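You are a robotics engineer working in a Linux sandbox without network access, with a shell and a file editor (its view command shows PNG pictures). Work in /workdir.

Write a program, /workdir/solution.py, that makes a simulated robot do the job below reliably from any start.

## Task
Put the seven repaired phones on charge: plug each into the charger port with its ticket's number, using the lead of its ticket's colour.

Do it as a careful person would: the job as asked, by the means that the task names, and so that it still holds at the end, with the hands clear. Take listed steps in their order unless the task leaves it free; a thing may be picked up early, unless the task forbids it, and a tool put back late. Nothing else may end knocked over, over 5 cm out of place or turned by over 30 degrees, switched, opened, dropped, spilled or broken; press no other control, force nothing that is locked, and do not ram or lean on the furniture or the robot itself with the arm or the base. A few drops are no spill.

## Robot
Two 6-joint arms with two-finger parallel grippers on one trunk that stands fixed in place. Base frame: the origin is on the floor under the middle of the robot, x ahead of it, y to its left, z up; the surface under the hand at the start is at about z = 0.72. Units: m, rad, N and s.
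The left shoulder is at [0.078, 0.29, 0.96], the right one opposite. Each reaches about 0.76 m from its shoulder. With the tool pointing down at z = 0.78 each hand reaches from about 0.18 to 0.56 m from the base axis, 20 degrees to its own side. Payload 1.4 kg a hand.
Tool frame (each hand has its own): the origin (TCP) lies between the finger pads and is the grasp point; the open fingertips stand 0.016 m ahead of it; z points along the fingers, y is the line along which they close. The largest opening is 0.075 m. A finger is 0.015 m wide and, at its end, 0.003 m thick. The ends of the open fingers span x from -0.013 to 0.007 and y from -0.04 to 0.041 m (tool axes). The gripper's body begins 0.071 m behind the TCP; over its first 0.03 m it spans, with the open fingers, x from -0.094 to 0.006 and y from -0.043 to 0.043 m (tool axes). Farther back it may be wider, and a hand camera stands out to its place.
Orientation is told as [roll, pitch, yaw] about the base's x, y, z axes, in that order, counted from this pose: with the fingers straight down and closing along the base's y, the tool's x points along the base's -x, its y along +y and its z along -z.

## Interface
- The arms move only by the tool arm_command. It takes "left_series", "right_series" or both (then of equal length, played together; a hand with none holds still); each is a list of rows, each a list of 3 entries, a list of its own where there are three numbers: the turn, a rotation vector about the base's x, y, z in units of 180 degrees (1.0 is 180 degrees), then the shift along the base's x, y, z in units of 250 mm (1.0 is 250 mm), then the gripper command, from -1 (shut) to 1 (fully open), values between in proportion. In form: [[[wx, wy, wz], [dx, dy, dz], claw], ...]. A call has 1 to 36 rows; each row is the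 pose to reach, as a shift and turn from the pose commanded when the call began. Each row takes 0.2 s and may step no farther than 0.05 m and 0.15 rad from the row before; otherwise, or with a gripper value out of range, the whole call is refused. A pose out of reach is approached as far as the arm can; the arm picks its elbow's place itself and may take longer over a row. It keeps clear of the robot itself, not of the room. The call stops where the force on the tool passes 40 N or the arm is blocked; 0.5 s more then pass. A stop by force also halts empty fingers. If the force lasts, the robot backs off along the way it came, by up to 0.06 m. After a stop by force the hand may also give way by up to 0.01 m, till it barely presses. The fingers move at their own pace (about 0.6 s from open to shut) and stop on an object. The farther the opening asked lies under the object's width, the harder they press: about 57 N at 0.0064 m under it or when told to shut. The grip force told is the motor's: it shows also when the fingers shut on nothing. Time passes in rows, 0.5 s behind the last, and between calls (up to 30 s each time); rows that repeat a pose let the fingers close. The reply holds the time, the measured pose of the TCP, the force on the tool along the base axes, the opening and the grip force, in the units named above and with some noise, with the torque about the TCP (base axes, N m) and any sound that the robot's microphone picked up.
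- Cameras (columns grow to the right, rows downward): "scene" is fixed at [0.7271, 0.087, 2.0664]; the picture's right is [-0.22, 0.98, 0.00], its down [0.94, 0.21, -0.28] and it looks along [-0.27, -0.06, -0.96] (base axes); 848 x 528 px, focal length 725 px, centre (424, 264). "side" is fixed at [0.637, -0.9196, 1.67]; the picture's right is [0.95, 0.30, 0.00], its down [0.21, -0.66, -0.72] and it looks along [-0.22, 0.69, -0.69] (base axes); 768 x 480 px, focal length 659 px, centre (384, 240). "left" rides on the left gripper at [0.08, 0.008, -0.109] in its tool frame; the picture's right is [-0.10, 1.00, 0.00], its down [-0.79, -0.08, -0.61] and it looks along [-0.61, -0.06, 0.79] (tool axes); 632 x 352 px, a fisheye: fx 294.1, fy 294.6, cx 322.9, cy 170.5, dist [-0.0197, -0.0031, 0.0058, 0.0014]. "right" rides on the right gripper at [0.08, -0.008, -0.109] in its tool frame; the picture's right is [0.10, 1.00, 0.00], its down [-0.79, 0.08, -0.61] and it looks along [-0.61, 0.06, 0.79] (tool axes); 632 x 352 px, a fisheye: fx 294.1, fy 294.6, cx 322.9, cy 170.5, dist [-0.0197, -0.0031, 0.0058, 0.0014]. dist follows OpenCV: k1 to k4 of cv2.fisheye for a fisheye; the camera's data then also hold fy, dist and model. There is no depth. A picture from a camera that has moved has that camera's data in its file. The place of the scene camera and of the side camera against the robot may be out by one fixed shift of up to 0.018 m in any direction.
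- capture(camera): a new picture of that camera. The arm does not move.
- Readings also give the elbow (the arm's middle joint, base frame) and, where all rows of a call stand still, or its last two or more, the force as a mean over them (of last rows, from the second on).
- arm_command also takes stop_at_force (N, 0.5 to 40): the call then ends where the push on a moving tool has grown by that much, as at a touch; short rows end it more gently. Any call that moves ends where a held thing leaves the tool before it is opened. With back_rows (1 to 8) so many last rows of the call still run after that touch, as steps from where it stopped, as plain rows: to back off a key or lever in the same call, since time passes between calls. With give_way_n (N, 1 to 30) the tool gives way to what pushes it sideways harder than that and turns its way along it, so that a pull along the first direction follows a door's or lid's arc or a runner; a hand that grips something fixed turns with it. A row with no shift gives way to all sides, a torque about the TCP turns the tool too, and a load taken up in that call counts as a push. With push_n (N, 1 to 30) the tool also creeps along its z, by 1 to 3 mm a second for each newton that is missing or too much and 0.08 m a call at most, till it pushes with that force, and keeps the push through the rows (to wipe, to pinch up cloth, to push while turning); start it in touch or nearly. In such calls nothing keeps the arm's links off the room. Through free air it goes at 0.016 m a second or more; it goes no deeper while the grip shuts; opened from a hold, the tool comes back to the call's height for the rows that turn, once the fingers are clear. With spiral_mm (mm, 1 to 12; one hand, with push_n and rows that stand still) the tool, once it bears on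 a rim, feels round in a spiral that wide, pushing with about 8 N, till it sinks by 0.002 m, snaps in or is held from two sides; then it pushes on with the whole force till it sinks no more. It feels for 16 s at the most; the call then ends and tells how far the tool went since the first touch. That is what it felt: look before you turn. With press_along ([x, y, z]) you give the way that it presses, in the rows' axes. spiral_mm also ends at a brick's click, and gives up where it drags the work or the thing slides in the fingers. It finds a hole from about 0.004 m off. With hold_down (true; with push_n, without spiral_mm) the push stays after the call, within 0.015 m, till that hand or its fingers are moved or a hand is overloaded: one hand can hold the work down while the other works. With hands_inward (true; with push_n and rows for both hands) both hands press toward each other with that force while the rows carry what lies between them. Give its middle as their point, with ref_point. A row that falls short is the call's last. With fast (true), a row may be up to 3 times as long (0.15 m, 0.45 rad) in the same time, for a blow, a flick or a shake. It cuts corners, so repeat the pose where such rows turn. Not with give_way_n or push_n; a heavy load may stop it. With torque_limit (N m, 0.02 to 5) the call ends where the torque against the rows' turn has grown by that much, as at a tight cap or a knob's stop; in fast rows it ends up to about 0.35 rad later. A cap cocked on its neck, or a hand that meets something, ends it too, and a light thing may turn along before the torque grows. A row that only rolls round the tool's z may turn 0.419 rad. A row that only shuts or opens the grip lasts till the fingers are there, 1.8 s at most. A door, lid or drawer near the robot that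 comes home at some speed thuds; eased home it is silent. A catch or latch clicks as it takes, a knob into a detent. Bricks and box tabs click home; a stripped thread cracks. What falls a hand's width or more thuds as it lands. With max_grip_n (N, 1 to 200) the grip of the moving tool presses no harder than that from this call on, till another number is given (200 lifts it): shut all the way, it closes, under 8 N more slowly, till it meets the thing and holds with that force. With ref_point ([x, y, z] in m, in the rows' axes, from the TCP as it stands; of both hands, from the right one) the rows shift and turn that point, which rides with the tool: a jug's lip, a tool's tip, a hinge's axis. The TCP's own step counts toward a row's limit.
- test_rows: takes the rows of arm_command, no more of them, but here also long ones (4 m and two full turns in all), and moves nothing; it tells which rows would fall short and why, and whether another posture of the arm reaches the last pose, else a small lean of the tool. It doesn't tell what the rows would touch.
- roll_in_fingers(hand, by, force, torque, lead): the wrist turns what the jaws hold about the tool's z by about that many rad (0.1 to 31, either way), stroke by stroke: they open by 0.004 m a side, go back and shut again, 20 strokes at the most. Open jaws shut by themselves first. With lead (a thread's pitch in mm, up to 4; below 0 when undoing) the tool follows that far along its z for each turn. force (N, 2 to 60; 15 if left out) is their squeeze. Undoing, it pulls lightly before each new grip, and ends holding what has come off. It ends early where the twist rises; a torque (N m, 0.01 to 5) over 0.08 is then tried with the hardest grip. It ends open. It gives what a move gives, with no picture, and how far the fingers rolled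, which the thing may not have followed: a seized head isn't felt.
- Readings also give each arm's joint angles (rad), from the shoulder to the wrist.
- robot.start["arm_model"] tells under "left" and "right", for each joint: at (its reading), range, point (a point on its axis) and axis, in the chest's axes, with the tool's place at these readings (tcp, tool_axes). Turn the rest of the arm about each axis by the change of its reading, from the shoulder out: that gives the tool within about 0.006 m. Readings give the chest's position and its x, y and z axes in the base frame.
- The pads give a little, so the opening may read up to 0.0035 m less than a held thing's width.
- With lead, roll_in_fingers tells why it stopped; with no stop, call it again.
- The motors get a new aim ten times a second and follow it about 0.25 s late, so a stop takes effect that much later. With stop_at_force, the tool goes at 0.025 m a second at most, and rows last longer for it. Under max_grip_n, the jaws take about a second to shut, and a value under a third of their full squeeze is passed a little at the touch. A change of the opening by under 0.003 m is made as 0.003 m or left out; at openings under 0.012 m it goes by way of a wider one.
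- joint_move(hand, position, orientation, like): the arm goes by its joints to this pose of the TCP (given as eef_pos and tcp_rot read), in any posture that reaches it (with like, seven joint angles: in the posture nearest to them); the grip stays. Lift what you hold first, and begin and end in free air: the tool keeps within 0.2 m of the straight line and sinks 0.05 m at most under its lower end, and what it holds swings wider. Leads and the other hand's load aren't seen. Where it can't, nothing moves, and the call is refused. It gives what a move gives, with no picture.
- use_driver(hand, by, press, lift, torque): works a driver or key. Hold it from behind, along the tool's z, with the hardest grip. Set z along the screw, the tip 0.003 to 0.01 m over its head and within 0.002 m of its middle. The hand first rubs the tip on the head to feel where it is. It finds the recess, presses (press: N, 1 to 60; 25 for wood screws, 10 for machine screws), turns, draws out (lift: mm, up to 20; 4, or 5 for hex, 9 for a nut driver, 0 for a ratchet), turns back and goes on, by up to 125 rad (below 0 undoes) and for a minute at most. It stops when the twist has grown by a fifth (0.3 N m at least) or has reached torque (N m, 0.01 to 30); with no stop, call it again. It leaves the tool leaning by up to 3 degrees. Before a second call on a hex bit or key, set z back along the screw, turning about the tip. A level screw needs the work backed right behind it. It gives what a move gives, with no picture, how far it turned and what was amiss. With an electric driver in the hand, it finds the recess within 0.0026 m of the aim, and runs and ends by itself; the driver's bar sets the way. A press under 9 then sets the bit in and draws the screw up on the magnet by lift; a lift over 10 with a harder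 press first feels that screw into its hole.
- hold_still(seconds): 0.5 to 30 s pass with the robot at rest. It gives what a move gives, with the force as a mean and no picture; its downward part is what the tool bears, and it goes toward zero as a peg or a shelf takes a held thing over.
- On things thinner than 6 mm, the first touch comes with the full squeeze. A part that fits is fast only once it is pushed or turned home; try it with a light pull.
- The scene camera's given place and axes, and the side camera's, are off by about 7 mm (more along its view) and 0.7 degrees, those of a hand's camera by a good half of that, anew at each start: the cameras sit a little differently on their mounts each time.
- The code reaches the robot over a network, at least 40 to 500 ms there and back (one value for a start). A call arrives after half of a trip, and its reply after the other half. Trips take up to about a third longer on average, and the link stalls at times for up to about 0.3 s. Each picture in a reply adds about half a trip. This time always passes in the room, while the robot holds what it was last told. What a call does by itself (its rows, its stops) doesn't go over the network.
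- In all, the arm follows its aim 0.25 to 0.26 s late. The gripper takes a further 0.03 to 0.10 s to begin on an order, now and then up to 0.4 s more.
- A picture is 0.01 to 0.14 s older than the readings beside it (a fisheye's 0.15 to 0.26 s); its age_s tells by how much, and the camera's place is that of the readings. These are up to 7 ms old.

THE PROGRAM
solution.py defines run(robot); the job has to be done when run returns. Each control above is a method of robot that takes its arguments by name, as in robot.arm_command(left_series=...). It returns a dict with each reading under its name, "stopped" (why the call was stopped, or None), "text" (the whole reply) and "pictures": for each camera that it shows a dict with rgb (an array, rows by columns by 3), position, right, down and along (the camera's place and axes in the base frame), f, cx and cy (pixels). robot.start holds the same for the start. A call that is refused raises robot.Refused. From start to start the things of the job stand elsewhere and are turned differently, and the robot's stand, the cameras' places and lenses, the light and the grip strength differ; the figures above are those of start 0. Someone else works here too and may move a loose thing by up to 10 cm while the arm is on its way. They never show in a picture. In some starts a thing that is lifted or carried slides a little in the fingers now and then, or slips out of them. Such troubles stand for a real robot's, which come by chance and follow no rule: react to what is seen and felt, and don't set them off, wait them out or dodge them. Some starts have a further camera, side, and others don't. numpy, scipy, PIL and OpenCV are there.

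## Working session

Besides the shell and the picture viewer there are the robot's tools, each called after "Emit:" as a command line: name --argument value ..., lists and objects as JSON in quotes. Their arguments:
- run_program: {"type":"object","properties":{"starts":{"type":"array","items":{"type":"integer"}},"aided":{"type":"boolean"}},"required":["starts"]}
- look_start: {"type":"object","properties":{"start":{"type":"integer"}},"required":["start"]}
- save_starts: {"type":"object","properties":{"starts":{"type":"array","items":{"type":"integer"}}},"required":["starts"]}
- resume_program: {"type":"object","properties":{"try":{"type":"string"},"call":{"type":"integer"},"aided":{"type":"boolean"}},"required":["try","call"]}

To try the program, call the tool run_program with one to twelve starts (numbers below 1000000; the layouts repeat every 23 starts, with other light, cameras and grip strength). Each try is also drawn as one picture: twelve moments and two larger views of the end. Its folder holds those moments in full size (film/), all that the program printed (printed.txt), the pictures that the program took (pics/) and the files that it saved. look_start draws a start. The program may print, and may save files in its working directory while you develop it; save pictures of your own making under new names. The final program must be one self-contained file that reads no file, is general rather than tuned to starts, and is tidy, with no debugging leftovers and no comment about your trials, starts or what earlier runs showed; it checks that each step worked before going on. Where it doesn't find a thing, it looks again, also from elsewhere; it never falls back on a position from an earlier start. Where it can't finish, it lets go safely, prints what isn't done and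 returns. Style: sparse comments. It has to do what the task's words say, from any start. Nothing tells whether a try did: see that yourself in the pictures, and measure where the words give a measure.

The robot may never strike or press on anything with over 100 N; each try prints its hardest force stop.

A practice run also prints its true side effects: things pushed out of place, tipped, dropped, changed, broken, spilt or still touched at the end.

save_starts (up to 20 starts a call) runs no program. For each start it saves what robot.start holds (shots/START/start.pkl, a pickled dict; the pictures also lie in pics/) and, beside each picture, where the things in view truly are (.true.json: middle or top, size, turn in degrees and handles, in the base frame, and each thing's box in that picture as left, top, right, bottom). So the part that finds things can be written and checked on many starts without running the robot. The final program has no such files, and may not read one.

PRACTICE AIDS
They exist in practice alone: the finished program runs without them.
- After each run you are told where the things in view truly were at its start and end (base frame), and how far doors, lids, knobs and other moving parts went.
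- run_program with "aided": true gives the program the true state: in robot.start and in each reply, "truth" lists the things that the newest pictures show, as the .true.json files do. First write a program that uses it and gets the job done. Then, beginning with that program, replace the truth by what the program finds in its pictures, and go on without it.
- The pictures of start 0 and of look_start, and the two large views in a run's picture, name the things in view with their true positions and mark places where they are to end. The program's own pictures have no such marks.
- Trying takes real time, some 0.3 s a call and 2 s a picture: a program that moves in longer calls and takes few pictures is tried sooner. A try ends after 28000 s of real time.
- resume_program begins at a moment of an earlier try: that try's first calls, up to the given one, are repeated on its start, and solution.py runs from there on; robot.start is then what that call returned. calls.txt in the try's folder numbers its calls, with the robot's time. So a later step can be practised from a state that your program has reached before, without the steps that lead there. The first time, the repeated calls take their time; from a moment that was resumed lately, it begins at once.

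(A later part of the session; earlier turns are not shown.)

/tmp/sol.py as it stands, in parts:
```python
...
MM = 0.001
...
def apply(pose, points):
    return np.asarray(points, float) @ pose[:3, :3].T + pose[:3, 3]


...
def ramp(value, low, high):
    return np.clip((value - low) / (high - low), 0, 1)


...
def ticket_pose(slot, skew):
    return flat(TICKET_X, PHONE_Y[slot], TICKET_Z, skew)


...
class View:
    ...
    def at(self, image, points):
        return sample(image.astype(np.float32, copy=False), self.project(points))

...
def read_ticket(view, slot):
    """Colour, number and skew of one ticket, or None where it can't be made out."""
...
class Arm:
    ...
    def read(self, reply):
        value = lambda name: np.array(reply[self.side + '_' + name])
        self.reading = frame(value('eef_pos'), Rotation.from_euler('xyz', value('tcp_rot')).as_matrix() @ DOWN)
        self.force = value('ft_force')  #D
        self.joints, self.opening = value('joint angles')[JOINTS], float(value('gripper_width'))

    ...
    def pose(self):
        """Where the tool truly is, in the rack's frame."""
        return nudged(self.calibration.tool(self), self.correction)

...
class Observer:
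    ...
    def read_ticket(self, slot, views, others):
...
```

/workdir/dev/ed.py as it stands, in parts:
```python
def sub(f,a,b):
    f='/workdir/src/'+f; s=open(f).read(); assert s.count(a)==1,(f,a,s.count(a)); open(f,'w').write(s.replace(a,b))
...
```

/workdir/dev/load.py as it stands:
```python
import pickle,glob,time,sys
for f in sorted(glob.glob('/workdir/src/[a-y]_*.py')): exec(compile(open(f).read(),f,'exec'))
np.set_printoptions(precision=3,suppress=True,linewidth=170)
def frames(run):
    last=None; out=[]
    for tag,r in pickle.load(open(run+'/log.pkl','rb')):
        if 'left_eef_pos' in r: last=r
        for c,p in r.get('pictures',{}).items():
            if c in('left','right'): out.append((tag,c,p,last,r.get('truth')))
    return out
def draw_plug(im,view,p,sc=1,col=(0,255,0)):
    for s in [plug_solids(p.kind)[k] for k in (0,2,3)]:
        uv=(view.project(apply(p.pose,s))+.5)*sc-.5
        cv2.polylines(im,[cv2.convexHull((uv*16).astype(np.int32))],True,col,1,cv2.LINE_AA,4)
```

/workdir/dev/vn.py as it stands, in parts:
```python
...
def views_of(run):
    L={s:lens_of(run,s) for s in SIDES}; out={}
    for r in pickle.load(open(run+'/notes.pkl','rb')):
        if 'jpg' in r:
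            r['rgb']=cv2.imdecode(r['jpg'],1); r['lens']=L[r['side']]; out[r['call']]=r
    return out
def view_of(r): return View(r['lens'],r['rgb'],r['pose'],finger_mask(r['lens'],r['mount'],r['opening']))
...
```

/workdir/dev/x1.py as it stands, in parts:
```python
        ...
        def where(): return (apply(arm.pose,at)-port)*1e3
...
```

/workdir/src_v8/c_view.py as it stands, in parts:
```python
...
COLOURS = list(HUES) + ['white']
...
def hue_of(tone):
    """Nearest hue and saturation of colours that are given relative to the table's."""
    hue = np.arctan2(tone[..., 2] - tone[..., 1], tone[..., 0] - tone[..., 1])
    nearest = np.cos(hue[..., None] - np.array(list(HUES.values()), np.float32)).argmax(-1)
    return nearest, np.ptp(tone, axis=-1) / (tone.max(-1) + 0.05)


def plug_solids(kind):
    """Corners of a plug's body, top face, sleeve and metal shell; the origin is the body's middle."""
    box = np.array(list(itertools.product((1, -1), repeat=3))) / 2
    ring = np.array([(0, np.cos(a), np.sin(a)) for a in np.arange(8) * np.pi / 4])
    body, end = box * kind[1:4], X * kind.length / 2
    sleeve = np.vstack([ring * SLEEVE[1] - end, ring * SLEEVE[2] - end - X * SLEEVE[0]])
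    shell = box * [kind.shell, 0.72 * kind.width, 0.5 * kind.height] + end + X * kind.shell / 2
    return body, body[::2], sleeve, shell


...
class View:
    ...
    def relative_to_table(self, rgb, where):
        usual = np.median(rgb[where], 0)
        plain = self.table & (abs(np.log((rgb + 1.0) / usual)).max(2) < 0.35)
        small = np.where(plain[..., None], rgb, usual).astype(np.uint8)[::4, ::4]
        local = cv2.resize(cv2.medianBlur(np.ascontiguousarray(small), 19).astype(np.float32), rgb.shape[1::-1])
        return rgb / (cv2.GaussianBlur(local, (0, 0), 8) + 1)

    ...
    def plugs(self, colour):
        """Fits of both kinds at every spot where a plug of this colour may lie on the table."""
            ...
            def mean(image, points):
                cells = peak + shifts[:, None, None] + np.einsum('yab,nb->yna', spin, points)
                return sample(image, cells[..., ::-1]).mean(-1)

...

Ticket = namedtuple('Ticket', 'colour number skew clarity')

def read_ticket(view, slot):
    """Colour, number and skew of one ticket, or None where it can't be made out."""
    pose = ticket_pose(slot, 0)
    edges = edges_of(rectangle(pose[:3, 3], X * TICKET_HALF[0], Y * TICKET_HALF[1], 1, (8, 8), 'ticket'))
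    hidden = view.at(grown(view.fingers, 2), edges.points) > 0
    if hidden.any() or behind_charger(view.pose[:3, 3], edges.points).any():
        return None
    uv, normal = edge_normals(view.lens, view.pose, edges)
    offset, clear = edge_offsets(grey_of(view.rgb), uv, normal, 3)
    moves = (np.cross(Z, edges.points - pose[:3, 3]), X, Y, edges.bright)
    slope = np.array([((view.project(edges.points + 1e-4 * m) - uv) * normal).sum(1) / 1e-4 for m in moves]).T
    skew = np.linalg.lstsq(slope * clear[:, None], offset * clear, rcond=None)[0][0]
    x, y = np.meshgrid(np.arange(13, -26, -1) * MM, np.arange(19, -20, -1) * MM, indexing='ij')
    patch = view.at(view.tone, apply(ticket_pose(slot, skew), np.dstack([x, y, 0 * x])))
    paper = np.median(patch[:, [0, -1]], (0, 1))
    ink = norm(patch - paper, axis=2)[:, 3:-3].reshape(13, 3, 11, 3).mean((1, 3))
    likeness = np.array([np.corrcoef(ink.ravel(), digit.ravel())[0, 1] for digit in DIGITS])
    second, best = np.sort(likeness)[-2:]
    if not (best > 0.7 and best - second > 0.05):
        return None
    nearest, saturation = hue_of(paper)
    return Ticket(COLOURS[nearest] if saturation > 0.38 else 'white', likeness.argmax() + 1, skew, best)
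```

```bash
cd /workdir; sed -n 401,700p src/g_job.py; cat src/z_main.py
```

```text
            room = max(bench.room(key, side), 0.028) + 0.012 * curled
            note('landed', side * ends, aside, np.degrees(heading(landed)), landed[0, 3], bench.room(key, 1), bench.room(key, -1), 'curled' * int(curled))  #D
            if curled and bench.room(key, -side) > 0.022:
                side, aside = -side, ASIDE[NARROW]
            elif ends.min() > 0.012 and ends.max() < room and abs(slant) < 0.9:
                break
            else:
                wish = room - 0.012 if curled else min(LANDING_ASIDE, 0.006 + room / 2)
                aside += np.clip(0.7 * (wish - ends.mean()), -0.02, 0.02)
        if key in self.bench.pulled_out:
            return self.bring_to_port(arm)
        self.follow(arm, [shifted(spot, Z * 0.015 - X * 0.01) @ inv(arm.held.pose)], spot @ inv(arm.held.pose), stride=0.015)

    def check_lane(self, view, colour):
        """Makes sure that no loose lead has been dragged to where this one is to stay."""
        bench, lane = self.bench, laid(self.bench.home(colour), False)
        x, y = np.mgrid[BIGHTS_FROM:-0.01:MM, lane.low:lane.high:MM]
        for other in COLOURS:
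            lie = bench.lie(other)
            if other != colour and lie.loose and (lie.high < lane.low or lie.low > lane.high):
                area = view.cable(other, np.dstack([x, y, 0 * x + 2 * MM])).sum()
                if area: note('in lane', other, area)  #D
                if area > 250 and bench.detours[colour] < MOST_DETOURS:
                    bench.detours[colour] += 1
                    raise Trouble('another lead has fallen into its lane')

    def look_over(self, arm, spot):
        """Two views of a spot, from either side, with the plug in hand."""
        views = []
        for side in sorted((1, -1), key=lambda side: side * (spot[1, 3] - arm.pose[1, 3])):
            tools = [shifted(spot, Z * 0.045 + Y * side * y) @ inv(arm.held.pose) for y in (0.025, 0)]
            self.travel(arm, next(filter(arm.can_reach, tools), tools[-1]), CARRY_HEIGHT)
            views.append(self.look(arm))
        self.note_plugs(arm.held.colour, views, reach=0.2)
        return views

    def set_down(self, arm, spots, taker=None):
        """Lays the held plug on the clearest of the spots."""
        held = arm.held
        spot = clearest(spots, arm, taker, self.look_over(arm, clearest(spots, arm, taker)))
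        note('put', spot[:2, 3], np.degrees(heading(spot)))  #D
        tool = spot @ inv(held.pose)
        self.travel(arm, shifted(tool, Z * 0.012), CARRY_HEIGHT, rest=0)
        arm.touch_down(shifted(tool, -Z * MM))
        self.bench.loose[held[:2]] = held._replace(pose=spot)
        self.bench.used_spots[held[:2]].append(spot[:2, 3])
        if -2 * MM < arm.opening - held.kind.height < 0.8 * MM:
            self.tip_over(arm, (-1) ** len(self.bench.used_spots[held[:2]]))
        self.let_go(arm, 14 * MM)

    def tip_over(self, arm, side):
        """Lets go of a plug that stands on its edge and pushes it over with a fingertip."""
        kind, arm.held = arm.held.kind, None
        note('tip', side)  #D
        arm.work_jaws(arm.opening + 18 * MM)
        raised = shifted(arm.pose, Z * (0.65 * kind.width - fingertip_height(arm.pose)))
        arm.move(raised, shifted(raised, raised[:3, 1] * side * 0.022), stride=0.005)

    def let_go(self, arm, spare):
        arm.held = None
        arm.work_jaws(min(arm.opening + spare, FULL_OPENING))
        here = arm.pose
        if here[2, 3] < 0.1:
            back = -0.025 * X * (here[0, 3] > -0.06)
            self.follow(arm, [shifted(here, Z * 0.02 + back / 5)], shifted(here, Z * max(0.03, 0.075 - here[2, 3]) + back),
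                        stride=0.015)

    def check_hold(self, arm, view, heed_tilt=None):
        """Follows a small slide or tilt of the plug in the fingers; tells whether it followed a tilt.

        Shadow can feign a tilt, so unless told otherwise it heeds one only where the plug shows clearly."""
        held = arm.held
        guess = arm.pose @ held.pose
        across = np.cross(guess[:3, 3] - view.pose[:3, 3], guess[:3, 1])
        shifts = (across / norm(across) * MM,)
        plug = view.fit_plug(held.colour, held.kind, guess, (shifts, ()), close=True)
        tilted = view.fit_plug(held.colour, held.kind, guess, (shifts, (guess[:3, 1] / 20,)), close=True)
        tilt = gap(tilted.pose, guess)[:3] @ guess[:3, 1] - SEEMING_TILT
        note('hold', arm.opening, gap(plug.pose, guess)[3:], plug.misfit, plug.seen, gap(tilted.pose, guess)[3:], 'pitch', np.degrees(tilt), tilted.misfit)  #D
        if held.colour == 'white':
            tilt = max(tilt, 0)
        if heed_tilt is None:
            plain = tilt > np.radians(6.3) and tilted.misfit < 0.45 * plug.misfit
            heed_tilt = (plug.seen > 0.72 or plain) and held.colour != 'white'
        leaning = heed_tilt and abs(tilt) > np.radians(3.5)
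        if leaning:
            plug = tilted._replace(pose=nudged(tilted.pose, np.r_[-SEEMING_TILT * guess[:3, 1], 0, 0, 0]))
        slide = norm(gap(plug.pose, guess)[3:])
        if min(plug.misfit, tilted.misfit) > 0.4 or slide > 4 * MM or not -8 < np.degrees(tilt) < 14:
            raise Trouble('it slid in the fingers')
        if slide > 0.6 * MM or leaning:
            arm.held = plug._replace(pose=centred(inv(arm.pose) @ plug.pose))
        return leaning

    def standoff(self, key):
        return frame(self.bench.ports[key] - X * STANDOFF - tip_of(key[1]))

    def bring_to_port(self, arm):
        """Carries the held plug to its port. A phone that its plug has drawn out of its bay is eased back on the way."""
        key = arm.held[:2]
        spot, drawn = self.standoff(key), key in self.bench.pulled_out and key[1] is NARROW
        self.carry(arm, shifted(spot, -X * 0.025 * drawn), 0.2)
        if drawn:
            self.look(arm)
            route = [(-0.025, 0.012, 0), (STANDOFF + MM, 0.012, 0), (0, 0.012, 0), (0, 0, 0)]
            arm.move(*(shifted(spot, shift) @ inv(arm.held.pose) for shift in route), stride=0.006)

    def plug_in(self, arm):
        held, heed_tilt, arm.squeeze = arm.held, None, FIRM
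        for _ in range(2):
            arm.held, view = held, self.look(arm)
            heed_tilt = not self.check_hold(arm, view, heed_tilt)
            with suppress(Missed):
                Insertion(arm, view.find_port(self.bench.ports[held[:2]], held.kind)).run()
                return self.leave_seated(arm)
        raise Trouble('it would not go into its port')

    def leave_seated(self, arm):
        arm.play([arm.joints], rest=0)
        self.bench.seat(arm.held[:2])
        self.let_go(arm, 8 * MM)

    def lay_aside(self, arm, wish, taker):
        spots = self.bench.resting_spots(arm, wish, taker)
        spot = clearest(spots, arm, taker)
        if norm((spot - arm.pose)[:2, 3]) > 0.07:
            self.carry(arm, shifted(spot, Z * 0.045), 0)
        self.set_down(arm, spots, taker)

    def recover(self):
        """Lays down what is still held and lifts the hands clear."""
        for arm in self.arms:
            held, place = arm.held, (arm.pose @ arm.held.pose)[:2, 3] if arm.held else None
            if held:
                self.bench.guess(held[:2], place)
                self.disturbed = True
                with suppress(Trouble):
                    if arm.opening > 0.4 * MM:
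                        arm.move(shifted(arm.pose, X * min(0, -0.05 - place[0])), stride=0.01, rest=0)
                        anchored = twin(held[:2]) in self.bench.seated
                        self.lay_aside(arm, self.bench.beside(held[:2]) if anchored else place[1], arm if anchored else None)
            if arm.held or arm.pose[2, 3] < 0.05:
                with suppress(Trouble):
                    self.let_go(arm, 10 * MM)
                for key in self.bench.loose_keys(held.colour) if held else ():
                    self.search(key, 4)
            if arm.body_gap(arm.pose, arm.joints) < -6 * MM:
                with suppress(Trouble):
                    arm.move(shifted(arm.pose, (0.03, 0, 0.01)))


# ---------------------------------------------------------------- the job

MOST_TURNS, MOST_TURNS_PER_LEAD, INSPECTIONS = 70, 24, 3


class Job(Handler):
    def __init__(self, robot):
        super().__init__(robot)
        self.turns, self.setbacks, self.crossings = Counter(), Counter(), Counter()

    def shift(self, arm, fit, lane):
        """Moves the held lead to a lane; if that is by its phone and the grip allows, it is plugged in there."""
        bench, key = self.bench, arm.held[:2]
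        if not can_hang(arm, lane, 0.01):
            lane = bench.free_lanes([bench.lie(colour) for colour in COLOURS if colour != key[0]], [arm])[0][1]
        side = np.sign(ASIDE[key[1]])
        bench.guess(twin(key), (RESTING_X, lane + side * SPACING / 2))
        bench.traces.pop(key[0], None)
        bench.detours[key[0]] += lane != bench.home(key[0])
        if fit and key[1] is NARROW and lane == bench.home(key[0]) and arm in bench.inserters[key]:
            self.hang_at_phone(arm)
            self.plug_in(arm)
        else:
            spots = bench.resting_spots(arm, lane - side * SPACING / 2)
            spot = clearest(spots, arm, arm)
            self.hang_over(arm, spot, ASIDE[key[1]] + side * 0.01, shifted(spot, Z * 0.045))
            self.set_down(arm, spots)

    def sort(self, colour, lane):
        """Moves a loose lead. After each setback it is taken in another way."""
        bench, setbacks, source = self.bench, int(self.setbacks[colour]), self.bench.lie(colour)
        ends, way = bench.loose_keys(colour), setbacks % 6
        arms = sorted(self.arms, key=lambda arm: -SIDES[arm.side] * (lane + self.calibration.rack[1, 3]))
        note('hand', apply(inv(bench.loose[ends[0]].pose), bench.loose[ends[1]].pose[:3, 3]))  #D
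        if way % 3 == 2:
            arm, fit = self.take_by_cable(ends[way // 3], setbacks // 6), False
        else:
            key, movers = ends[way % 3], [arm for arm in arms if can_hang(arm, lane)]
            arm, fit, _ = self.take(key, movers if any(grips(movers, bench.loose[key])) else arms, careful=way < 2)
        if way % 3 == 2 or arm.held.pose[1, 1] < 0:
            # Hung up by its cable or by a plug that is held backwards, the lead would kink.
            self.lay_aside(arm, arm.pose[1, 3], None)
            self.setbacks[colour] += 1 if way % 3 == 2 else 0.5
            self.disturbed = True
        else:
            self.setbacks[colour] = 0
            self.shift(arm, fit, lane)
            self.check_neighbours(colour, source)

    def check_neighbours(self, colour, source):
        """Looks whether the loose leads that lay next to this one were dragged along with it."""
        bench, (low, high) = self.bench, np.sort(source[1:5])[[0, -1]]
        near = [other for other in COLOURS if other != colour and (lie := bench.lie(other)).loose
                and min(lie[1:5]) < high + 0.02 and max(lie[1:5]) > low - 0.02]
        view = None
        for other in sorted(near, key=lambda other: bench.lie(other).lane):
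            keys, lane, self.setbacks[other] = bench.loose_keys(other), bench.lie(other).lane, 0
            if not view or abs(view.pose[1, 3] - lane) > 0.11:
                view = self.look_from(self.arm_for(lane), -0.19, (lane + source.lane) / 2, 0.17, 15)
            before = np.array([bench.place(key) for key in keys])
            seen = self.note_plugs(other, [view], reach=0.15)
            if len(seen) < 2 or norm(before - [bench.place(key) for key in keys], axis=1).max() > 0.025:
                note('== dragged', other, other)  #D
                self.disturbed = True
                break

    def finish(self, colour):
        """Plugs in the second end of a lead. A plug that can't be taken is moved by its cable."""
        bench, setbacks, (key,) = self.bench, int(self.setbacks[colour]), self.bench.loose_keys(colour)
        inserters = bench.inserters[key]
        if setbacks % 3 == 2:
            arm, fit, crossed = self.take_by_cable(key, setbacks // 3), False, True
        else:
            arm, fit, crossed = self.take(key, inserters + [arm for arm in self.arms if arm not in inserters], False)
            self.crossings[colour] += crossed
            crossed &= self.crossings[colour] % 3 > 0
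        self.setbacks[colour] = 0
        if crossed:
            # A lead that is caught in the grip would drag its phone along, so this plug goes only a short way.
            self.lay_aside(arm, arm.pose[1, 3] + np.clip(bench.beside(key) - arm.pose[1, 3], -0.04, 0.04), arm)
        elif fit and arm in inserters:
            self.bring_to_port(arm)
            self.plug_in(arm)
        else:
            self.lay_aside(arm, bench.beside(key), arm if arm in inserters else inserters[0])

    def take_turn(self, colours):
        """Sorts loose leads first. Then the leads are finished from the charger outward, so none covers a plug."""
        loose = {colour: 0.15 * self.setbacks[colour] for colour in colours if self.bench.lie(colour).loose}
        if loose and self.disturbed:
            self.note_leads(self.look_round())
        inmost = min(colours, key=lambda colour: abs(self.bench.ports[colour, NARROW][1]))
        colour, lane = self.bench.next_shift(loose) if loose else (inmost, None)
        note('#### turn', colour, lane, self.setbacks[colour], loose and [(c[0], round(float(y), 2)) for c, y in self.bench.whole[1]])  #D
        self.turns[colour] += 1
        try:
            self.sort(colour, lane) if loose else self.finish(colour)
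        except Trouble as trouble:
            note('!! TROUBLE', colour, '-', trouble)  #D
            self.setbacks[colour] += 0.5 if any(arm.held for arm in self.arms) else 1
            self.recover()

    def inspect(self):
        """Looks at every plug that was put in; tells whether all of them are still seated."""
        view, all_seated = None, True
        for arm in self.arms:
            arm.popped = False
        for key in sorted(self.bench.seated, key=lambda key: self.bench.ports[key][1]):
            port = self.bench.ports[key]
            outs = [self.how_far_out(view, key) if view and abs(view.pose[1, 3] - port[1]) < 0.09 else np.inf]
            for x, y, z in ((-0.06, 0.03, 0.11), (-0.04, 0, 0.08), (-0.07, -0.03, 0.12)):
                if min(outs) > SEATED_WITHIN:
                    view = self.look_from(self.arm_for(port[1]), x, port[1] + y, z, WORKING_LEAN)
                    outs.append(self.how_far_out(view, key))
            out, second = sorted(outs + [np.inf])[:2]
            if out > SEATED_WITHIN:
                note('== unseated', key[0], key[1].name, outs)  #D
                view, all_seated = None, False
                self.bench.guess(key, port[:2] - (0.06, 0))
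                self.bench.pulled_out.add(key)
                if out < key[1].shell + 3 * MM or second < out + 4 * MM:
                    with suppress(Trouble):
                        self.press_home(key, out)
                    self.recover()
        return all_seated

    def unfinished(self):
        return [colour for colour in COLOURS if self.bench.loose_keys(colour)
                and self.turns[colour] < MOST_TURNS_PER_LEAD and self.turns.total() < MOST_TURNS]

    def work(self):
        self.locate_rack()
        self.survey()
        for _ in range(INSPECTIONS):
            while colours := self.unfinished():
                self.take_turn(colours)
                if any(arm.popped for arm in self.arms):
                    self.inspect()
            if self.inspect():
                break
        self.make_way(None)


def run(robot):
    job = Job(robot)
    try:
        job.work()
    except (Trouble, robot.Refused) as trouble:
        print('Stopped early: %s.' % trouble)
        with suppress(robot.Refused):
            job.recover()
    for colour, kind in itertools.product(COLOURS, KINDS):
        if (colour, kind) not in job.bench.seated:
            print('Not done: the %s plug of the %s lead is not in its port.' % (kind.name, colour))
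```

```bash
cd /workdir; cat dev/raw.py dev/fl.py dev/sm.py; cat runs/030_start114/notes.txt | head -60; ls runs/030_start114; ls shots | head -50
```

```text
# raw.py out cols scale run calls... : whole looks, turned so that the rack is on top
import sys
exec(open('/workdir/dev/vn.py').read().split("if __name__")[0])
ims=[]
for a in sys.argv[4:]:
    if a.startswith('runs'): V=views_of(a); continue
    c=min(V,key=lambda k:abs(k-int(a))); im=cv2.resize(V[c]['rgb'][290::-1,-40:40:-1,::-1].copy(),None,fx=float(sys.argv[3]),fy=float(sys.argv[3]),interpolation=cv2.INTER_AREA)
    cv2.putText(im,str(c),(3,14),0,.5,(0,255,255),1); ims.append(im)
cv2.imwrite(sys.argv[1],tile(ims,int(sys.argv[2])))
# fl.py out run colour calls... : picture + share + plug candidates
import sys
exec(open('/workdir/dev/vn.py').read().split("if __name__")[0])
out,run,colour=sys.argv[1:4]; V=views_of(run); ims=[]
for c in sys.argv[4:]:
    r=V[min(V,key=lambda k:abs(k-int(c)))]; v=view_of(r)
    im=r['rgb'][...,::-1].copy(); sh=cv2.cvtColor((v.share[colour]*255).clip(0,255).astype(np.uint8),cv2.COLOR_GRAY2BGR)
    sh[~v.table]=sh[~v.table]//2+[40,0,0]
    for fits in v.plugs(colour):
        print(c,[(p.kind.name,np.round(p.pose[:2,3]*1e3),round(np.degrees(heading(p.pose))),round(p.misfit,2),round(p.seen,2)) for p in fits])
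        p=fits[0]; cv2.polylines(sh,[cv2.convexHull(v.project(apply(p.pose,plug_solids(p.kind)[0])).astype(np.int32))],True,(0,0,255),1)
    ims+=[im[290::-1,-60:60:-1].copy(),sh[290::-1,-60:60:-1].copy()]
cv2.imwrite(out,tile(ims,2))
# compact story of a run: sm.py [from-to] runs...
import sys,re
lo,hi=0,1e9
SH={'another lead has fallen into its lane':'LANE','a lead lies in the way':'WAY','it was not found':'NOTFOUND','the fingers did not close on it alone':'ALONE','it slid in the fingers':'SLID','it would not go into its port':'NOGO','the fingers did not close on its cable alone':'CALONE','it left the fingers':'LEFT','it could not be made out':'UNCLEAR','it lies out of reach':'REACH'}
for run in sys.argv[1:]:
    if not run.startswith('runs'): lo,hi=map(int,run.split('-')); continue
    out='# '+run
    for l in open(run+'/notes.txt'):
        l=l.strip(); w=l.split(); n=int(w[0])
        if not lo<=n<=hi: continue
        if w[1]=='####': out+=' | %d %s%s'%(n,w[3][0].upper(),'' if w[4]=='None' else '@%d'%round(float(w[4])*100))
        elif w[1]=='==':
            if w[2]=='pick': out+=' %s%s'%(w[4][0],w[5][0])+('' if w[6]=='25' else 'L'+w[6])+('b' if w[7]=='True' else '')+('' if w[8]=='True' else 'x')
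            elif w[2]=='dragged': out+=' DRAG-'+w[3][0].upper()
            else: out+=' %d:%s-%s%s'%(n,w[2].upper(),w[3][0].upper(),w[4][0])
        elif w[1]=='landed': v=re.findall(r'-?\d+\.?\d*',l[l.index('['):l.index(']')]); out+='[%d%s]'%((float(v[0])+float(v[1]))/2,'c'*('curled' in l))
        elif w[1]=='close': out+='X'*(float(w[-1])>12)
        elif w[1] in('lost','unseen'): out+='('+w[1]+')'
        elif w[1]=='cling': v=re.findall(r'-?\d+\.?\d*',l[l.index('['):l.index(']')]); out+='H'*(min(map(float,v))>15)
        elif w[1]=='upright': out+='E'
        elif w[1]=='tip': out+='(tip)'
        elif w[1]=='hand': v=re.findall(r'-?\d+\.?\d*',l[l.index('['):l.index(']')]); out+='m'*(float(v[1])<0)
        elif w[1]=='try': out+='.'
        elif w[1]=='astray': out+='(astray)'
        elif w[1]=='!!': t=' '.join(w[5:]); out+='!'+SH.get(t,t)
        elif w[1]=='STOP': out+='(STOP%d %s)'%(n,l.split(':')[1][:30] if ':' in l else l[-40:])
        elif w[1]=='heard:': out+='+' if 'snap' in l else '<'+' '.join(w[2:])+'>'
        elif w[1]=='put': v=re.findall(r'-?\d+\.?\d*',l[l.index('['):l.index(']')]); out+='>%d,%d'%(float(v[0])/10,round(float(v[1])/10))
    print(out+' END %d'%n)
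2 mount left 0.9677 [-0.3   0.07 -0.91 -4.34  2.2   2.27]
2 rack 167 0.8477
4 mount right 0.9516 [ 0.98  0.57 -1.13 -1.14 -0.92 -2.38]
4 rack 195 0.8263
7 look left 169 0.8579 [-3.75  2.06  0.63  0.7  -0.08 -0.2 ]
9 look left 210 0.9633 [3.37 1.45 4.24 2.72 1.03 0.41]
11 look left 233 0.9831 [12.57 -1.43  3.73  1.89  4.52 -0.23]
13 look left 81 0.8438 [ 8.62 -0.55  1.47  0.99  0.45 -0.01]
15 look left 84 0.8235 [-4.44 -4.78  7.31  2.63 -0.53  0.68]
18 look right 146 0.7565 [ 3.55 -0.2  -3.56  0.57 -1.46  0.58]
20 look right 228 0.95 [-1.01  0.53  1.76  1.44  0.5   0.26]
21 STOP right None ["right hand out of reach, approached as far as the arm can: row 2 (row 2: the arm would meet the robot's body; short by 0.003 m and 0.0 rad)"]
22 look right 227 0.9458 [ 0.06 -0.73 -2.53  0.75 -0.83  0.32]
24 look right 87 0.7909 [-6.04 -4.1  -1.12  1.66 -0.73 -0.09]
26 look right 79 0.8316 [ 0.96 -2.03 -1.03  0.09  0.21  0.36]
26 mount left 0.9839 [ 0.26 -0.88  0.09 -4.31  2.35  2.33]
26 mount right 0.9839 [ 1.58 -0.08 -1.37 -1.06 -0.89 -2.31]
28 look right 178 0.8396 [ 0.27 -0.19 -0.99 -0.1  -0.6  -0.75]
30 look right 267 0.9368 [ 0.8  -0.14  0.27  0.59 -1.12 -0.53]
32 look right 163 0.8274 [-0.67 -0.04  1.85 -1.35  1.03 -0.  ]
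calls.txt
film
film.png
notes.pkl
notes.txt
pics
printed.txt
solution.py
0
1
10
11
12
13
14
15
16
17
18
19
2
20
21
22
3
4
5
6
7
8
9
```

```bash
cd /workdir; python3 dev/sm.py runs/030_*
```

```text
# runs/030_start102 | 26 O@-40 nr>-8,-42 DRAG-W | 69 B@2 nl>-8,0 | 91 R@34 nl[23].+ | 112 G@42 nl[26].+ | 135 P@13 nr>-8,10 | 160 W@26 nlX!WAY | 167 W@26 wl>-8,28 DRAG-Y | 211 O@-30 nr[19].+ | 232 Y@-14 nr[16]...+ | 258 W@26 nl[48c][-24].+ | 285 B@-22 nr[36].+ | 307 P@18 nl[15].+ | 329 Y wr.+ | 347 P wr wl>-8,17 | 366 P wl.+ | 383 B wr.+ | 401 W wl.+ | 419 O wr.+ | 437 R wl.+ | 455 G wl.+ END 484
# runs/030_start103 | 26 R@34 nl[23].+ | 50 P@-40 nr>-8,-42 | 70 O@-30 nr[19].+ DRAG-W | 115 G@42 nlX!WAY | 122 W@3 nr>-8,1 | 149 Y@-14 nr[18].+ | 171 G@42 nl[31].+ DRAG-B | 216 B@19 nlX!WAY | 223 B@19 wlX>-8,22 | 242 B@-22 nl>-8,16 | 261 B@-22 nr[27].+ | 283 W@26 nl[27].+ | 305 P@6 nr>-8,4 | 326 P@18 nl[12][28].+ | 352 Y wr.+ | 370 P wr.+ | 388 B wr.+ | 405 W wl.+ | 423 O wr.+ | 441 R wl......+ | 464 G wl.+ END 495
# runs/030_start104 | 26 P@-40 nrL-10>-8,-42 | 48 O@-30 nr[26].+ | 69 W@0 nr>-7,-2 | 90 Y@-14 nr[28].+ | 111 B@-22 nrL0X>-8,-24 | 136 R@9 nl>-8,7 | 155 G@42 nl[33].+ | 176 B@-22 nr[26].+ | 198 R@34 nl[33].+ | 223 W@26 nl[30].+ | 245 P@18m nr[21].+ | 268 Y wr.+ | 285 P wr.+ | 302 B wr.+ | 319 W wr.+ | 336 O wr>-8,-28 | 352 O wr.+ | 369 R wl.+ | 387 G wl.+ END 418
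# runs/030_start106 | 26 P@-40 nr>-8,-42 | 45 O@-30 nr[23].+ DRAG-W | 90 W@1 nrL12X>-8,-1 | 111 Y@-14 nr[19]....+ | 135 B@-22 nrX!WAY | 141 B@-22 wr>-7,-19 | 166 R@34 nl[19].+ | 187 G@42 nl[26].+ | 208 W@26 nr>-8,24 | 228 W@26 nl[53c][-22].+ | 254 B@-22 nr[23].+ | 276 P@18 nr[14][22].+ | 302 Y wr.+ | 319 P wr.+ | 337 B wr.+ | 354 W wr.+ | 371 O wr.+ | 388 R wl>-8,17 | 406 R wr.+ | 424 G wl>-8,17 | 442 G wr......+ END 481
# runs/030_start107 | 26 O@-40 nr>-8,-42 | 48 B@4 nrX!WAY | 55 B@4 wl>-8,6 | 77 R@34 nl[17].+ | 98 G@42 nl[28].+ | 119 W@19 nr>-8,16 | 143 W@26 nl[16].+ | 165 P@15 nr>-8,12 | 190 Y@-14 nr[22].+ | 211 O@-30 nr[18].+ | 232 B@-22 nr[31].+ | 256 P@18 nl[17].+ | 277 Y wr.+ | 295 P wr.+ | 312 B wr.+ | 329 W wl.+ | 347 O wr.+ | 365 R wl.+ | 383 G wl.+ END 412
# runs/030_start108 | 26 Y@-14 nr[29].+ | 49 P@-40 nr>-8,-42 | 68 O@-30 nr[21].+ | 94 B@7 nl>-8,5 | 117 B@-22 nr[34].+ | 144 R@34 nl[38].+ | 165 G@42 nl[33].+ | 189 W@26 nl[23].+ | 211 P@6 nr>-8,3 | 232 P@18 nl[18].+ | 254 Y wr.+ | 272 P wr wl.+ | 294 B wr.+ | 312 W wl.+ | 330 O wr.+ | 348 R wl.+ | 367 G wl.+ END 396
# runs/030_start109 | 26 P@-40 nr>-8,-42 | 45 O@-30 nr[23].+ DRAG-G | 90 B@3 nl>-6,1 | 114 R@34 nl[20].+ | 137 G@42 nl[25].+ | 161 W@26 nl[27].+ | 188 Y@-14 nr[22].+ | 209 B@-22 nr[39].+ | 230 P@6 nr>-8,3 | 250 P@18 nl[20].+ | 272 Y wr.+ | 290 P wr.+ | 307 B wr.+ | 324 W wl.+ | 342 O wr.+ | 360 R wl.+ | 378 G wl.+ END 409
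# runs/030_start111 | 26 W@-40 nr>-8,-42 | 50 Y@-14 nr[23].+ | 72 B@-6 nl>-8,-8 | 94 R@34 nl[28].+ | 115 G@42 nl[33].+ | 138 W@14 nr>-6,12 | 161 W@26 nl[20].+ | 185 P@14 nr>-6,11 | 206 O@-30 nr[21].+ | 232 P@18 nl[19].+ | 253 B@-22 nr[37].+ | 275 Y wr.+ | 292 P wl.+ | 310 B wr.+ | 328 W wl.+ | 346 O wr.+ | 364 R wl.+ | 382 G wl.+ END 411
# runs/030_start114(STOP21  row 2 (row 2) END 32
# runs/030_start92 | 26 O@-40m nrX!WAY | 32 O@-40m wr>-8,-38 DRAG-W | 76 G@21 nl>-8,19 | 99 W@5 nr>-8,3 | 120 Y@-14 nr[23].+ | 141 B@-6 nl>-9,-8 DRAG-R | 186 R@34 nl[22].+ | 208 G@42 nl[68c][-20].+ | 233 W@26 nl[31].+ | 257 P@10 nr>-8,8 | 278 O@-30m nr[24].+ | 299 B@-22 nr[46](unseen)[23].+ | 328 P@18 nl[18].+ | 350 Y wr.+ | 368 P wr.+ | 385 B wr.+ | 402 W wl.+ | 420 O wr.+ | 438 R wl.+ | 457 G wl.+ END 486
# runs/030_start94 | 26 P@-40 nr>-8,-42 | 47 O@-30 nr(unseen)(unseen)(unseen)[79c].+ DRAG-W | 106 R@16 nl>-8,14 | 128 B@42 nl>-8,40 | 147 G@29 nr>-8,2 DRAG-W | 195 W@29!REACH | 197 G@29 nl>-8,27 | 219 B@4 nl>-8,1 | 238 G@42 nl[33].+ | 259 R@34 nl[15][53][9][17].+ | 292 P@13 nr>-8,11 | 313 W@26!REACH | 315 Y@-40 nr>-8,-42 | 336 W@26 nr nrX(STOP349  the force on the tool passed )!the right arm was stopped on its way>-8,-9(tip) | 382 W@-10m nr>-8,-12 | 401 W@26 nr>-6,-12 | 420 W@26 nr>-10,-12 | 439 W@26 nl[27]......(astray)!NOGO>-8,22 | 503 B@-22 nr[31][15].+ | 531 Y@-14 nr[33].+ | 553 W@26 nl[31](astray)(astray)!NOGO>-6,24 | 605 W@26 nl[28]......(astray)!NOGO>-10,22 | 669 W@26 nl[28]....(astray)(astray)!NOGO>-6,22 | 730 W@26 nl[29]......(astray)!NOGO>-8,20 | 794 W@26 nl[30]....(astray)(astray)!NOGO>-8,24 | 856 W@26 nl[30](astray)(astray)!NOGO>-12,21 END 900
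# runs/030_start98 | 26 P@-40 nr>-8,-42 | 45 O@-30 nr[46][21].+ | 72 W@5 nr>-8,3 DRAG-Y | 115 Y@-14 nr[55c][-25].+ | 142 B@28 nl>-13,24 DRAG-R | 196 B@-6 nr>-8,-8 DRAG-R | 247 R@34 nlX!WAY | 253 R@34 wl wl wl wl!UNCLEAR | 273 R@34 275:CABLE-Rn>-8,30 | 309 G@42 nl[27].+ | 337 R@34 nl[15].+ | 358 W@26 nr>-8,24 | 380 W@26 nl[16].+ | 402 P@18 nr[31].+ | 425 B@-22 nr[25].+ | 446 Y wr>-8,-17 | 463 Y wr.+ | 480 P wr.+ | 497 B wr.+ | 514 W wr.+ | 532 O wr.+ | 549 R wl>-9,24 | 567 R wr wl>-6,16 | 587 R wrX>-9,27 | 604 R wr wl>-9,25 | 624 R wr wl>-12,22 | 645 R wr wl>-10,23 | 665 R wr wl>-13,20 | 685 R wr wl>-6,17 | 705 R wr.+ | 723 G wl>-6,18 | 741 G wr.+ END 772
```

```bash
cd /workdir; cat dev/vn.py | head -40; python3 dev/raw.py v/a.png 3 0.9 runs/030_start114 7 11 18 20 22 30
```

```text
# vn.py run out scale cols w h calls...   : crops of looks round the fingertips with the model drawn in
import sys,json
exec(open('/workdir/dev/load.py').read())
def lens_of(run,side):
    j=json.load(open(run+'/pics/000_%s.json'%side)); j['rgb']=np.zeros((352,632,3),np.uint8); return Lens(j)
def views_of(run):
    L={s:lens_of(run,s) for s in SIDES}; out={}
    for r in pickle.load(open(run+'/notes.pkl','rb')):
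        if 'jpg' in r:
            r['rgb']=cv2.imdecode(r['jpg'],1); r['lens']=L[r['side']]; out[r['call']]=r
    return out
def view_of(r): return View(r['lens'],r['rgb'],r['pose'],finger_mask(r['lens'],r['mount'],r['opening']))
KN={'wide':WIDE,'narrow':NARROW}
def crop(r,sc,w,h,draw=True,at=None,gamma=.8):
    lens=r['lens']; c=lens.project(r['mount'],MM*np.array([-8,0,26.])) if at is None else at
    x0,y0=int(np.clip(c[0]-w/2,0,632-w)),int(np.clip(c[1]-h/2,0,352-h))
    im=cv2.resize(r['rgb'][y0:y0+h,x0:x0+w,::-1].copy(),None,fx=sc,fy=sc,interpolation=cv2.INTER_CUBIC)
    im=(255*(im/255.)**gamma).astype(np.uint8)
    P=lambda p:((lens.project(r['pose'],p)-[x0,y0]+.5)*sc-.5)
    if draw:
        if r['held']:
            tool=r['pose']@inv(r['mount']); k=KN[r['held'][1]]
            for s in [plug_solids(k)[i] for i in (1,3)]:
                cv2.polylines(im,[cv2.convexHull((P(apply(tool@r['held'][2],s))*16).astype(np.int32))],True,(255,0,255),1,cv2.LINE_AA,4)
        for k in range(7):
            for m,a,b in ((charger_port(k+1),6.75,2.87),(phone_port(k),4.3,1.2)):
                cv2.polylines(im,[(P(m+MM*np.array([(0,a,b),(0,-a,b),(0,-a,-b),(0,a,-b)]))*16).astype(np.int32)],True,(0,255,0),1,cv2.LINE_AA,4)
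    cv2.putText(im,str(r['call']),(3,14),0,.5,(0,255,255),1)
    return im
def tile(ims,cols):
    while len(ims)%cols: ims.append(ims[0]*0)
    return np.vstack([np.hstack(ims[k:k+cols]) for k in range(0,len(ims),cols)])
if __name__=='__main__':
    out,sc,cols,w,h=sys.argv[1],float(sys.argv[2]),int(sys.argv[3]),int(sys.argv[4]),int(sys.argv[5]); ims=[]
    for a in sys.argv[6:]:
        if a.startswith('runs'): V=views_of(a); continue
        ims.append(crop(V[min(V,key=lambda k:abs(k-.1-int(a.rstrip('n'))))],sc,w,h,not a.endswith('n')))
    cv2.imwrite(out,tile(ims,cols))
```

View /workdir/v/a.png

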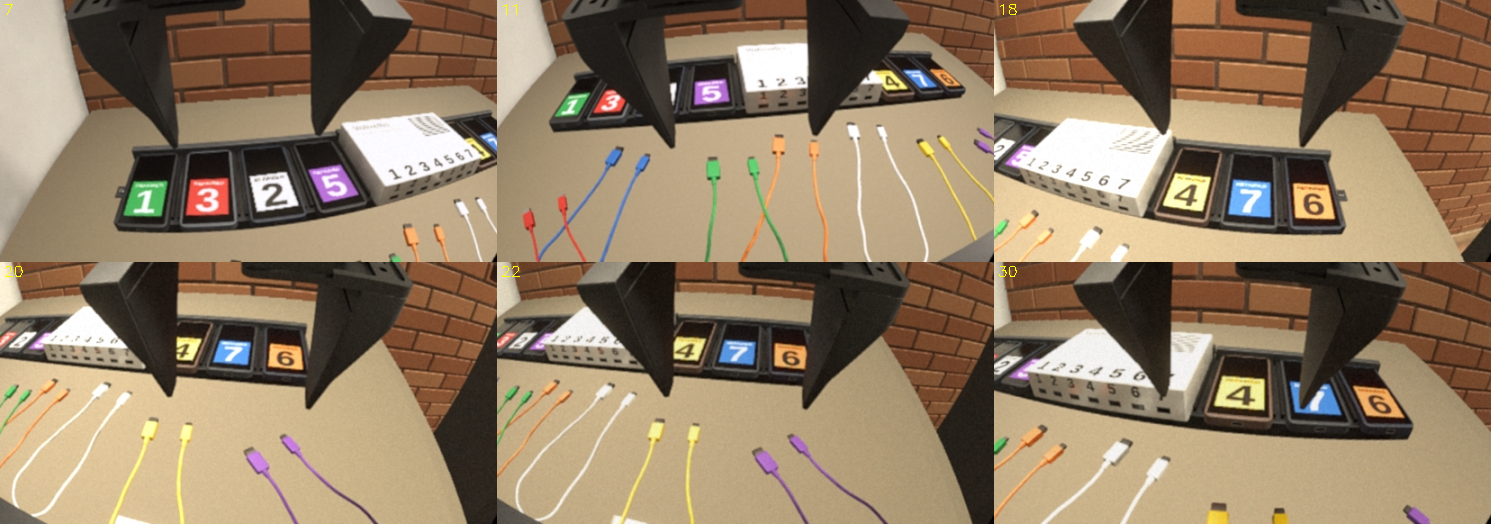

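```bash
cd /workdir; cat dev/load.py; cat > dev/t40.py <<'E'
exec(open('/workdir/dev/vn.py').read().split("if __name__")[0])
import glob,os
from multiprocessing import Pool
TRUE=['green','red','white','purple','yellow','blue','orange']
def one(run):
    out=[]
    try: V=views_of(run)
    except Exception as e: return out
    for c in sorted(V):
        if c>33 or V[c]['held']: continue
        v=view_of(V[c])
        for slot in range(7):
            t=read_ticket(v,slot)
            if t:
                x,y=np.meshgrid(np.arange(13,-26,-1)*MM,np.arange(19,-20,-1)*MM,indexing='ij')
                P=apply(ticket_pose(slot,t.skew),np.dstack([x,y,0*x]))
                raw=np.median(v.at(v.rgb,P)[:,[0,-1]],(0,1)); tone=np.median(v.at(v.tone,P)[:,[0,-1]],(0,1))
                out.append((run,c,slot,t.number,t.clarity,raw,tone))
    return out
runs=sorted(glob.glob('runs/02[5-9]_*')+glob.glob('runs/030_*'))
with Pool(os.cpu_count()) as p: R=sum(p.map(one,runs),[])
pickle.dump(R,open('/tmp/tick.pkl','wb')); print(len(runs),len(R))
E
nproc; time python3 dev/t40.py
```

```text
import pickle,glob,time,sys
for f in sorted(glob.glob('/workdir/src/[a-y]_*.py')): exec(compile(open(f).read(),f,'exec'))
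np.set_printoptions(precision=3,suppress=True,linewidth=170)
def frames(run):
    last=None; out=[]
    for tag,r in pickle.load(open(run+'/log.pkl','rb')):
        if 'left_eef_pos' in r: last=r
        for c,p in r.get('pictures',{}).items():
            if c in('left','right'): out.append((tag,c,p,last,r.get('truth')))
    return out
def draw_plug(im,view,p,sc=1,col=(0,255,0)):
    for s in [plug_solids(p.kind)[k] for k in (0,2,3)]:
        uv=(view.project(apply(p.pose,s))+.5)*sc-.5
        cv2.polylines(im,[cv2.convexHull((uv*16).astype(np.int32))],True,col,1,cv2.LINE_AA,4)
2
52 1459
numpy/lib/_function_base_impl.py:3065: RuntimeWarning: invalid value encountered in divide
  c /= stddev[:, None]
numpy/lib/_function_base_impl.py:3066: RuntimeWarning: invalid value encountered in divide
  c /= stddev[None, :]
numpy/lib/_function_base_impl.py:3065: RuntimeWarning: invalid value encountered in divide
  c /= stddev[:, None]
numpy/lib/_function_base_impl.py:3066: RuntimeWarning: invalid value encountered in divide
  c /= stddev[None, :]

real	0m42.906s
user	1m16.864s
sys	0m1.825s
```

```bash
cd /workdir; cat > dev/t41.py <<'E'
import pickle,numpy as np,cv2
R=pickle.load(open('/tmp/tick.pkl','rb'))
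TRUE=['green','red','white','purple','yellow','blue','orange']; NUM=[1,3,2,5,4,7,6]
print('wrong digits',sum(r[3]!=NUM[r[2]] for r in R))
for s in range(7):
    raw=np.array([r[5] for r in R if r[2]==s]); hsv=cv2.cvtColor(raw[None].astype(np.float32)/255,cv2.COLOR_RGB2HSV)[0]
    h=(hsv[:,0]+30)%360-30
    print(TRUE[s],len(raw),'h',np.percentile(h,[0,2,50,98,100]).round(),'s',np.percentile(hsv[:,1],[0,2,50,98,100]).round(2),'v',np.percentile(hsv[:,2],[0,2,50,98,100]).round(2))
E
python3 dev/t41.py; python3 dev/fl.py v/a.png runs/030_start114 yellow 20 24 30
```

```text
wrong digits 0
green 225 h [116. 119. 132. 139. 142.] s [0.32 0.36 0.53 0.65 0.68] v [0.41 0.45 0.58 0.77 0.8 ]
red 264 h [-0.  1.  4.  7.  7.] s [0.41 0.47 0.66 0.78 0.78] v [0.54 0.59 0.77 0.99 1.  ]
white 246 h [-26.   0.  54. 274. 319.] s [0.   0.   0.02 0.13 0.14] v [0.78 0.83 0.98 1.   1.  ]
purple 113 h [264. 267. 276. 284. 284.] s [0.45 0.48 0.53 0.56 0.59] v [0.51 0.53 0.7  0.96 1.  ]
yellow 70 h [46. 47. 54. 60. 62.] s [0.25 0.36 0.67 0.88 0.89] v [0.77 0.83 0.98 1.   1.  ]
blue 297 h [211. 214. 217. 219. 220.] s [0.51 0.53 0.63 0.73 0.74] v [0.46 0.52 0.74 0.99 1.  ]
orange 244 h [22. 23. 28. 33. 39.] s [0.5  0.56 0.73 0.86 0.89] v [0.57 0.63 0.94 1.   1.  ]
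24 [('wide', array([ -94., -198.]), 10, np.float64(0.18), np.float32(0.54)), ('narrow', array([ -97., -200.]), 4, np.float64(0.04), np.float32(0.68))]
24 [('wide', array([ -91., -156.]), -38, np.float64(0.11), np.float32(0.18)), ('narrow', array([ -93., -151.]), -20, np.float64(0.24), np.float32(0.41))]
```

View /workdir/v/a.png

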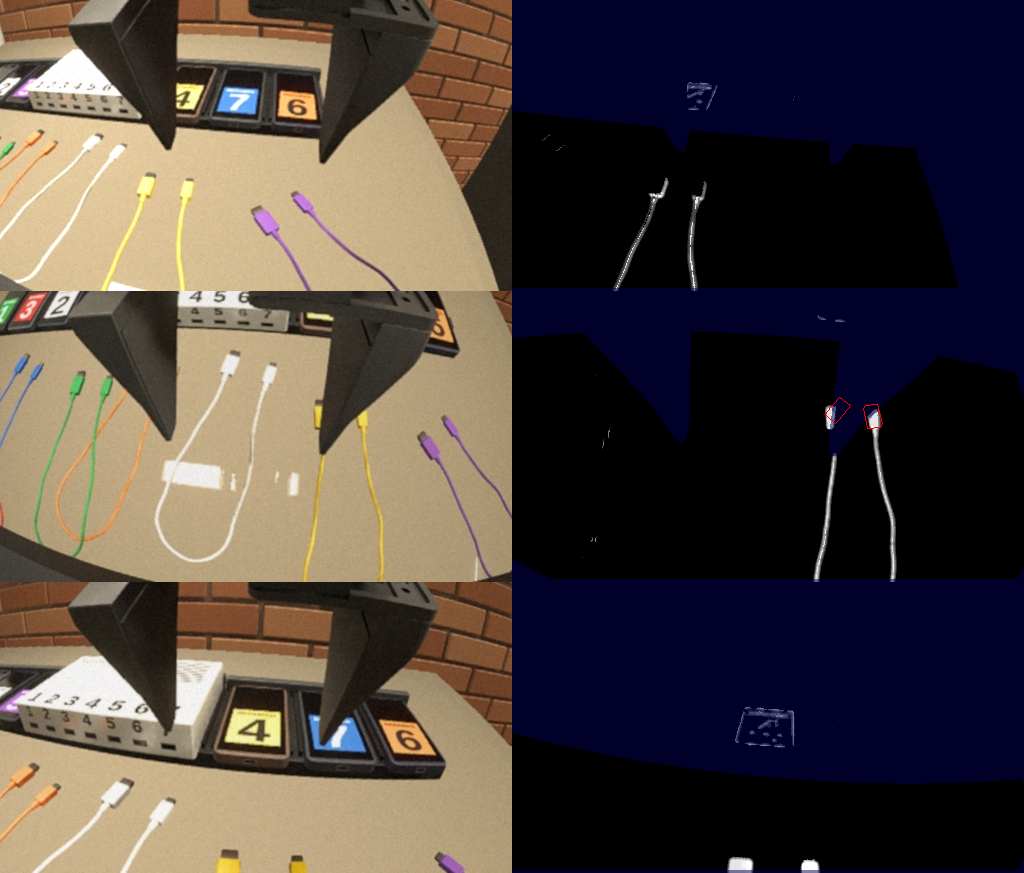

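```bash
cd /workdir; cp -r src src_v9; cat > dev/t42.py <<'E'
exec(open('/workdir/dev/vn.py').read().split("if __name__")[0])
import glob,os
from multiprocessing import Pool
def one(run):
    out=[]
    try: V=views_of(run)
    except Exception as e: return out
    for c in sorted(V):
        if c>33 or V[c]['held']: continue
        v=view_of(V[c])
        if (v.rgb[v.table][:,0]>248).mean()<0.001: continue
        for col in ('yellow','orange','white'):
            for fits in v.plugs(col):
                p=min(fits,key=lambda p:p.misfit)
                if p.seen>0.45: out.append((run,c,col,p.kind.name,p.pose[:2,3],p.misfit))
    return out
runs=sorted(glob.glob('runs/029_*')+glob.glob('runs/030_*'))
with Pool(2) as p: R=sum(p.map(one,runs),[])
pickle.dump(R,open(sys.argv[1],'wb'))
for col in ('yellow','orange','white'):
    m=np.array([r[5] for r in R if r[2]==col]); print(col,len(m),(m<.2).sum(),(m<.1).sum(),np.median(m))
E
time python3 dev/t42.py /tmp/before.pkl 2>/dev/null
cat > /tmp/e.py <<'E'
exec(open('/workdir/dev/ed.py').read())
sub('c_view.py','''def plug_solids(kind):''','''def unclipped(rgb):
    """The picture with the red put back that overexposed yellow and orange have lost."""
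    red, green, blue = cv2.split(rgb.astype(np.float32))
    full = blue + (green - blue) * np.where(green - blue > 0.73 * (red - blue), 1.2, 2.0)
    return np.dstack([red + ramp(red, 238, 250) * np.maximum(full - red, 0), green, blue])


def plug_solids(kind):''')
sub('c_view.py','return rgb / (cv2.GaussianBlur(local','return unclipped(rgb) / (cv2.GaussianBlur(local')
sub('c_view.py','''    patch = view.at(view.tone, apply(''','''    patch = view.at(view.rgb, apply(''')
sub('c_view.py','''    nearest, saturation = hue_of(paper)
    return Ticket(COLOURS[nearest] if saturation > 0.38 else 'white', likeness.argmax() + 1, skew, best)''','''    hue, saturation, _ = cv2.cvtColor(paper[None, None], cv2.COLOR_RGB2HSV).ravel()
    colour = max(PAPER_HUES, key=lambda name: np.cos(np.radians(hue - PAPER_HUES[name])))
    return Ticket(colour if saturation > 0.2 else 'white', likeness.argmax() + 1, skew, best)''')
sub('c_view.py','''Ticket = namedtuple(''','''PAPER_HUES = {'red': 4, 'orange': 30, 'yellow': 54, 'green': 132, 'blue': 217, 'purple': 276}

Ticket = namedtuple(''')
E
python3 /tmp/e.py; python3 dev/t42.py /tmp/after.pkl 2>/dev/null;  python3 dev/fl.py v/a.png runs/030_start114 yellow 20 18 30
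```

```text
yellow 360 260 258 0.026011567873031795
orange 353 305 285 0.023355997750375068
white 405 307 230 0.08213931178086342
yellow 360 260 258 0.025856059208761713
orange 357 310 286 0.023545855399333564
white 405 307 230 0.08086943587944885
real	0m52.214s
user	1m37.036s
sys	0m0.747s
```

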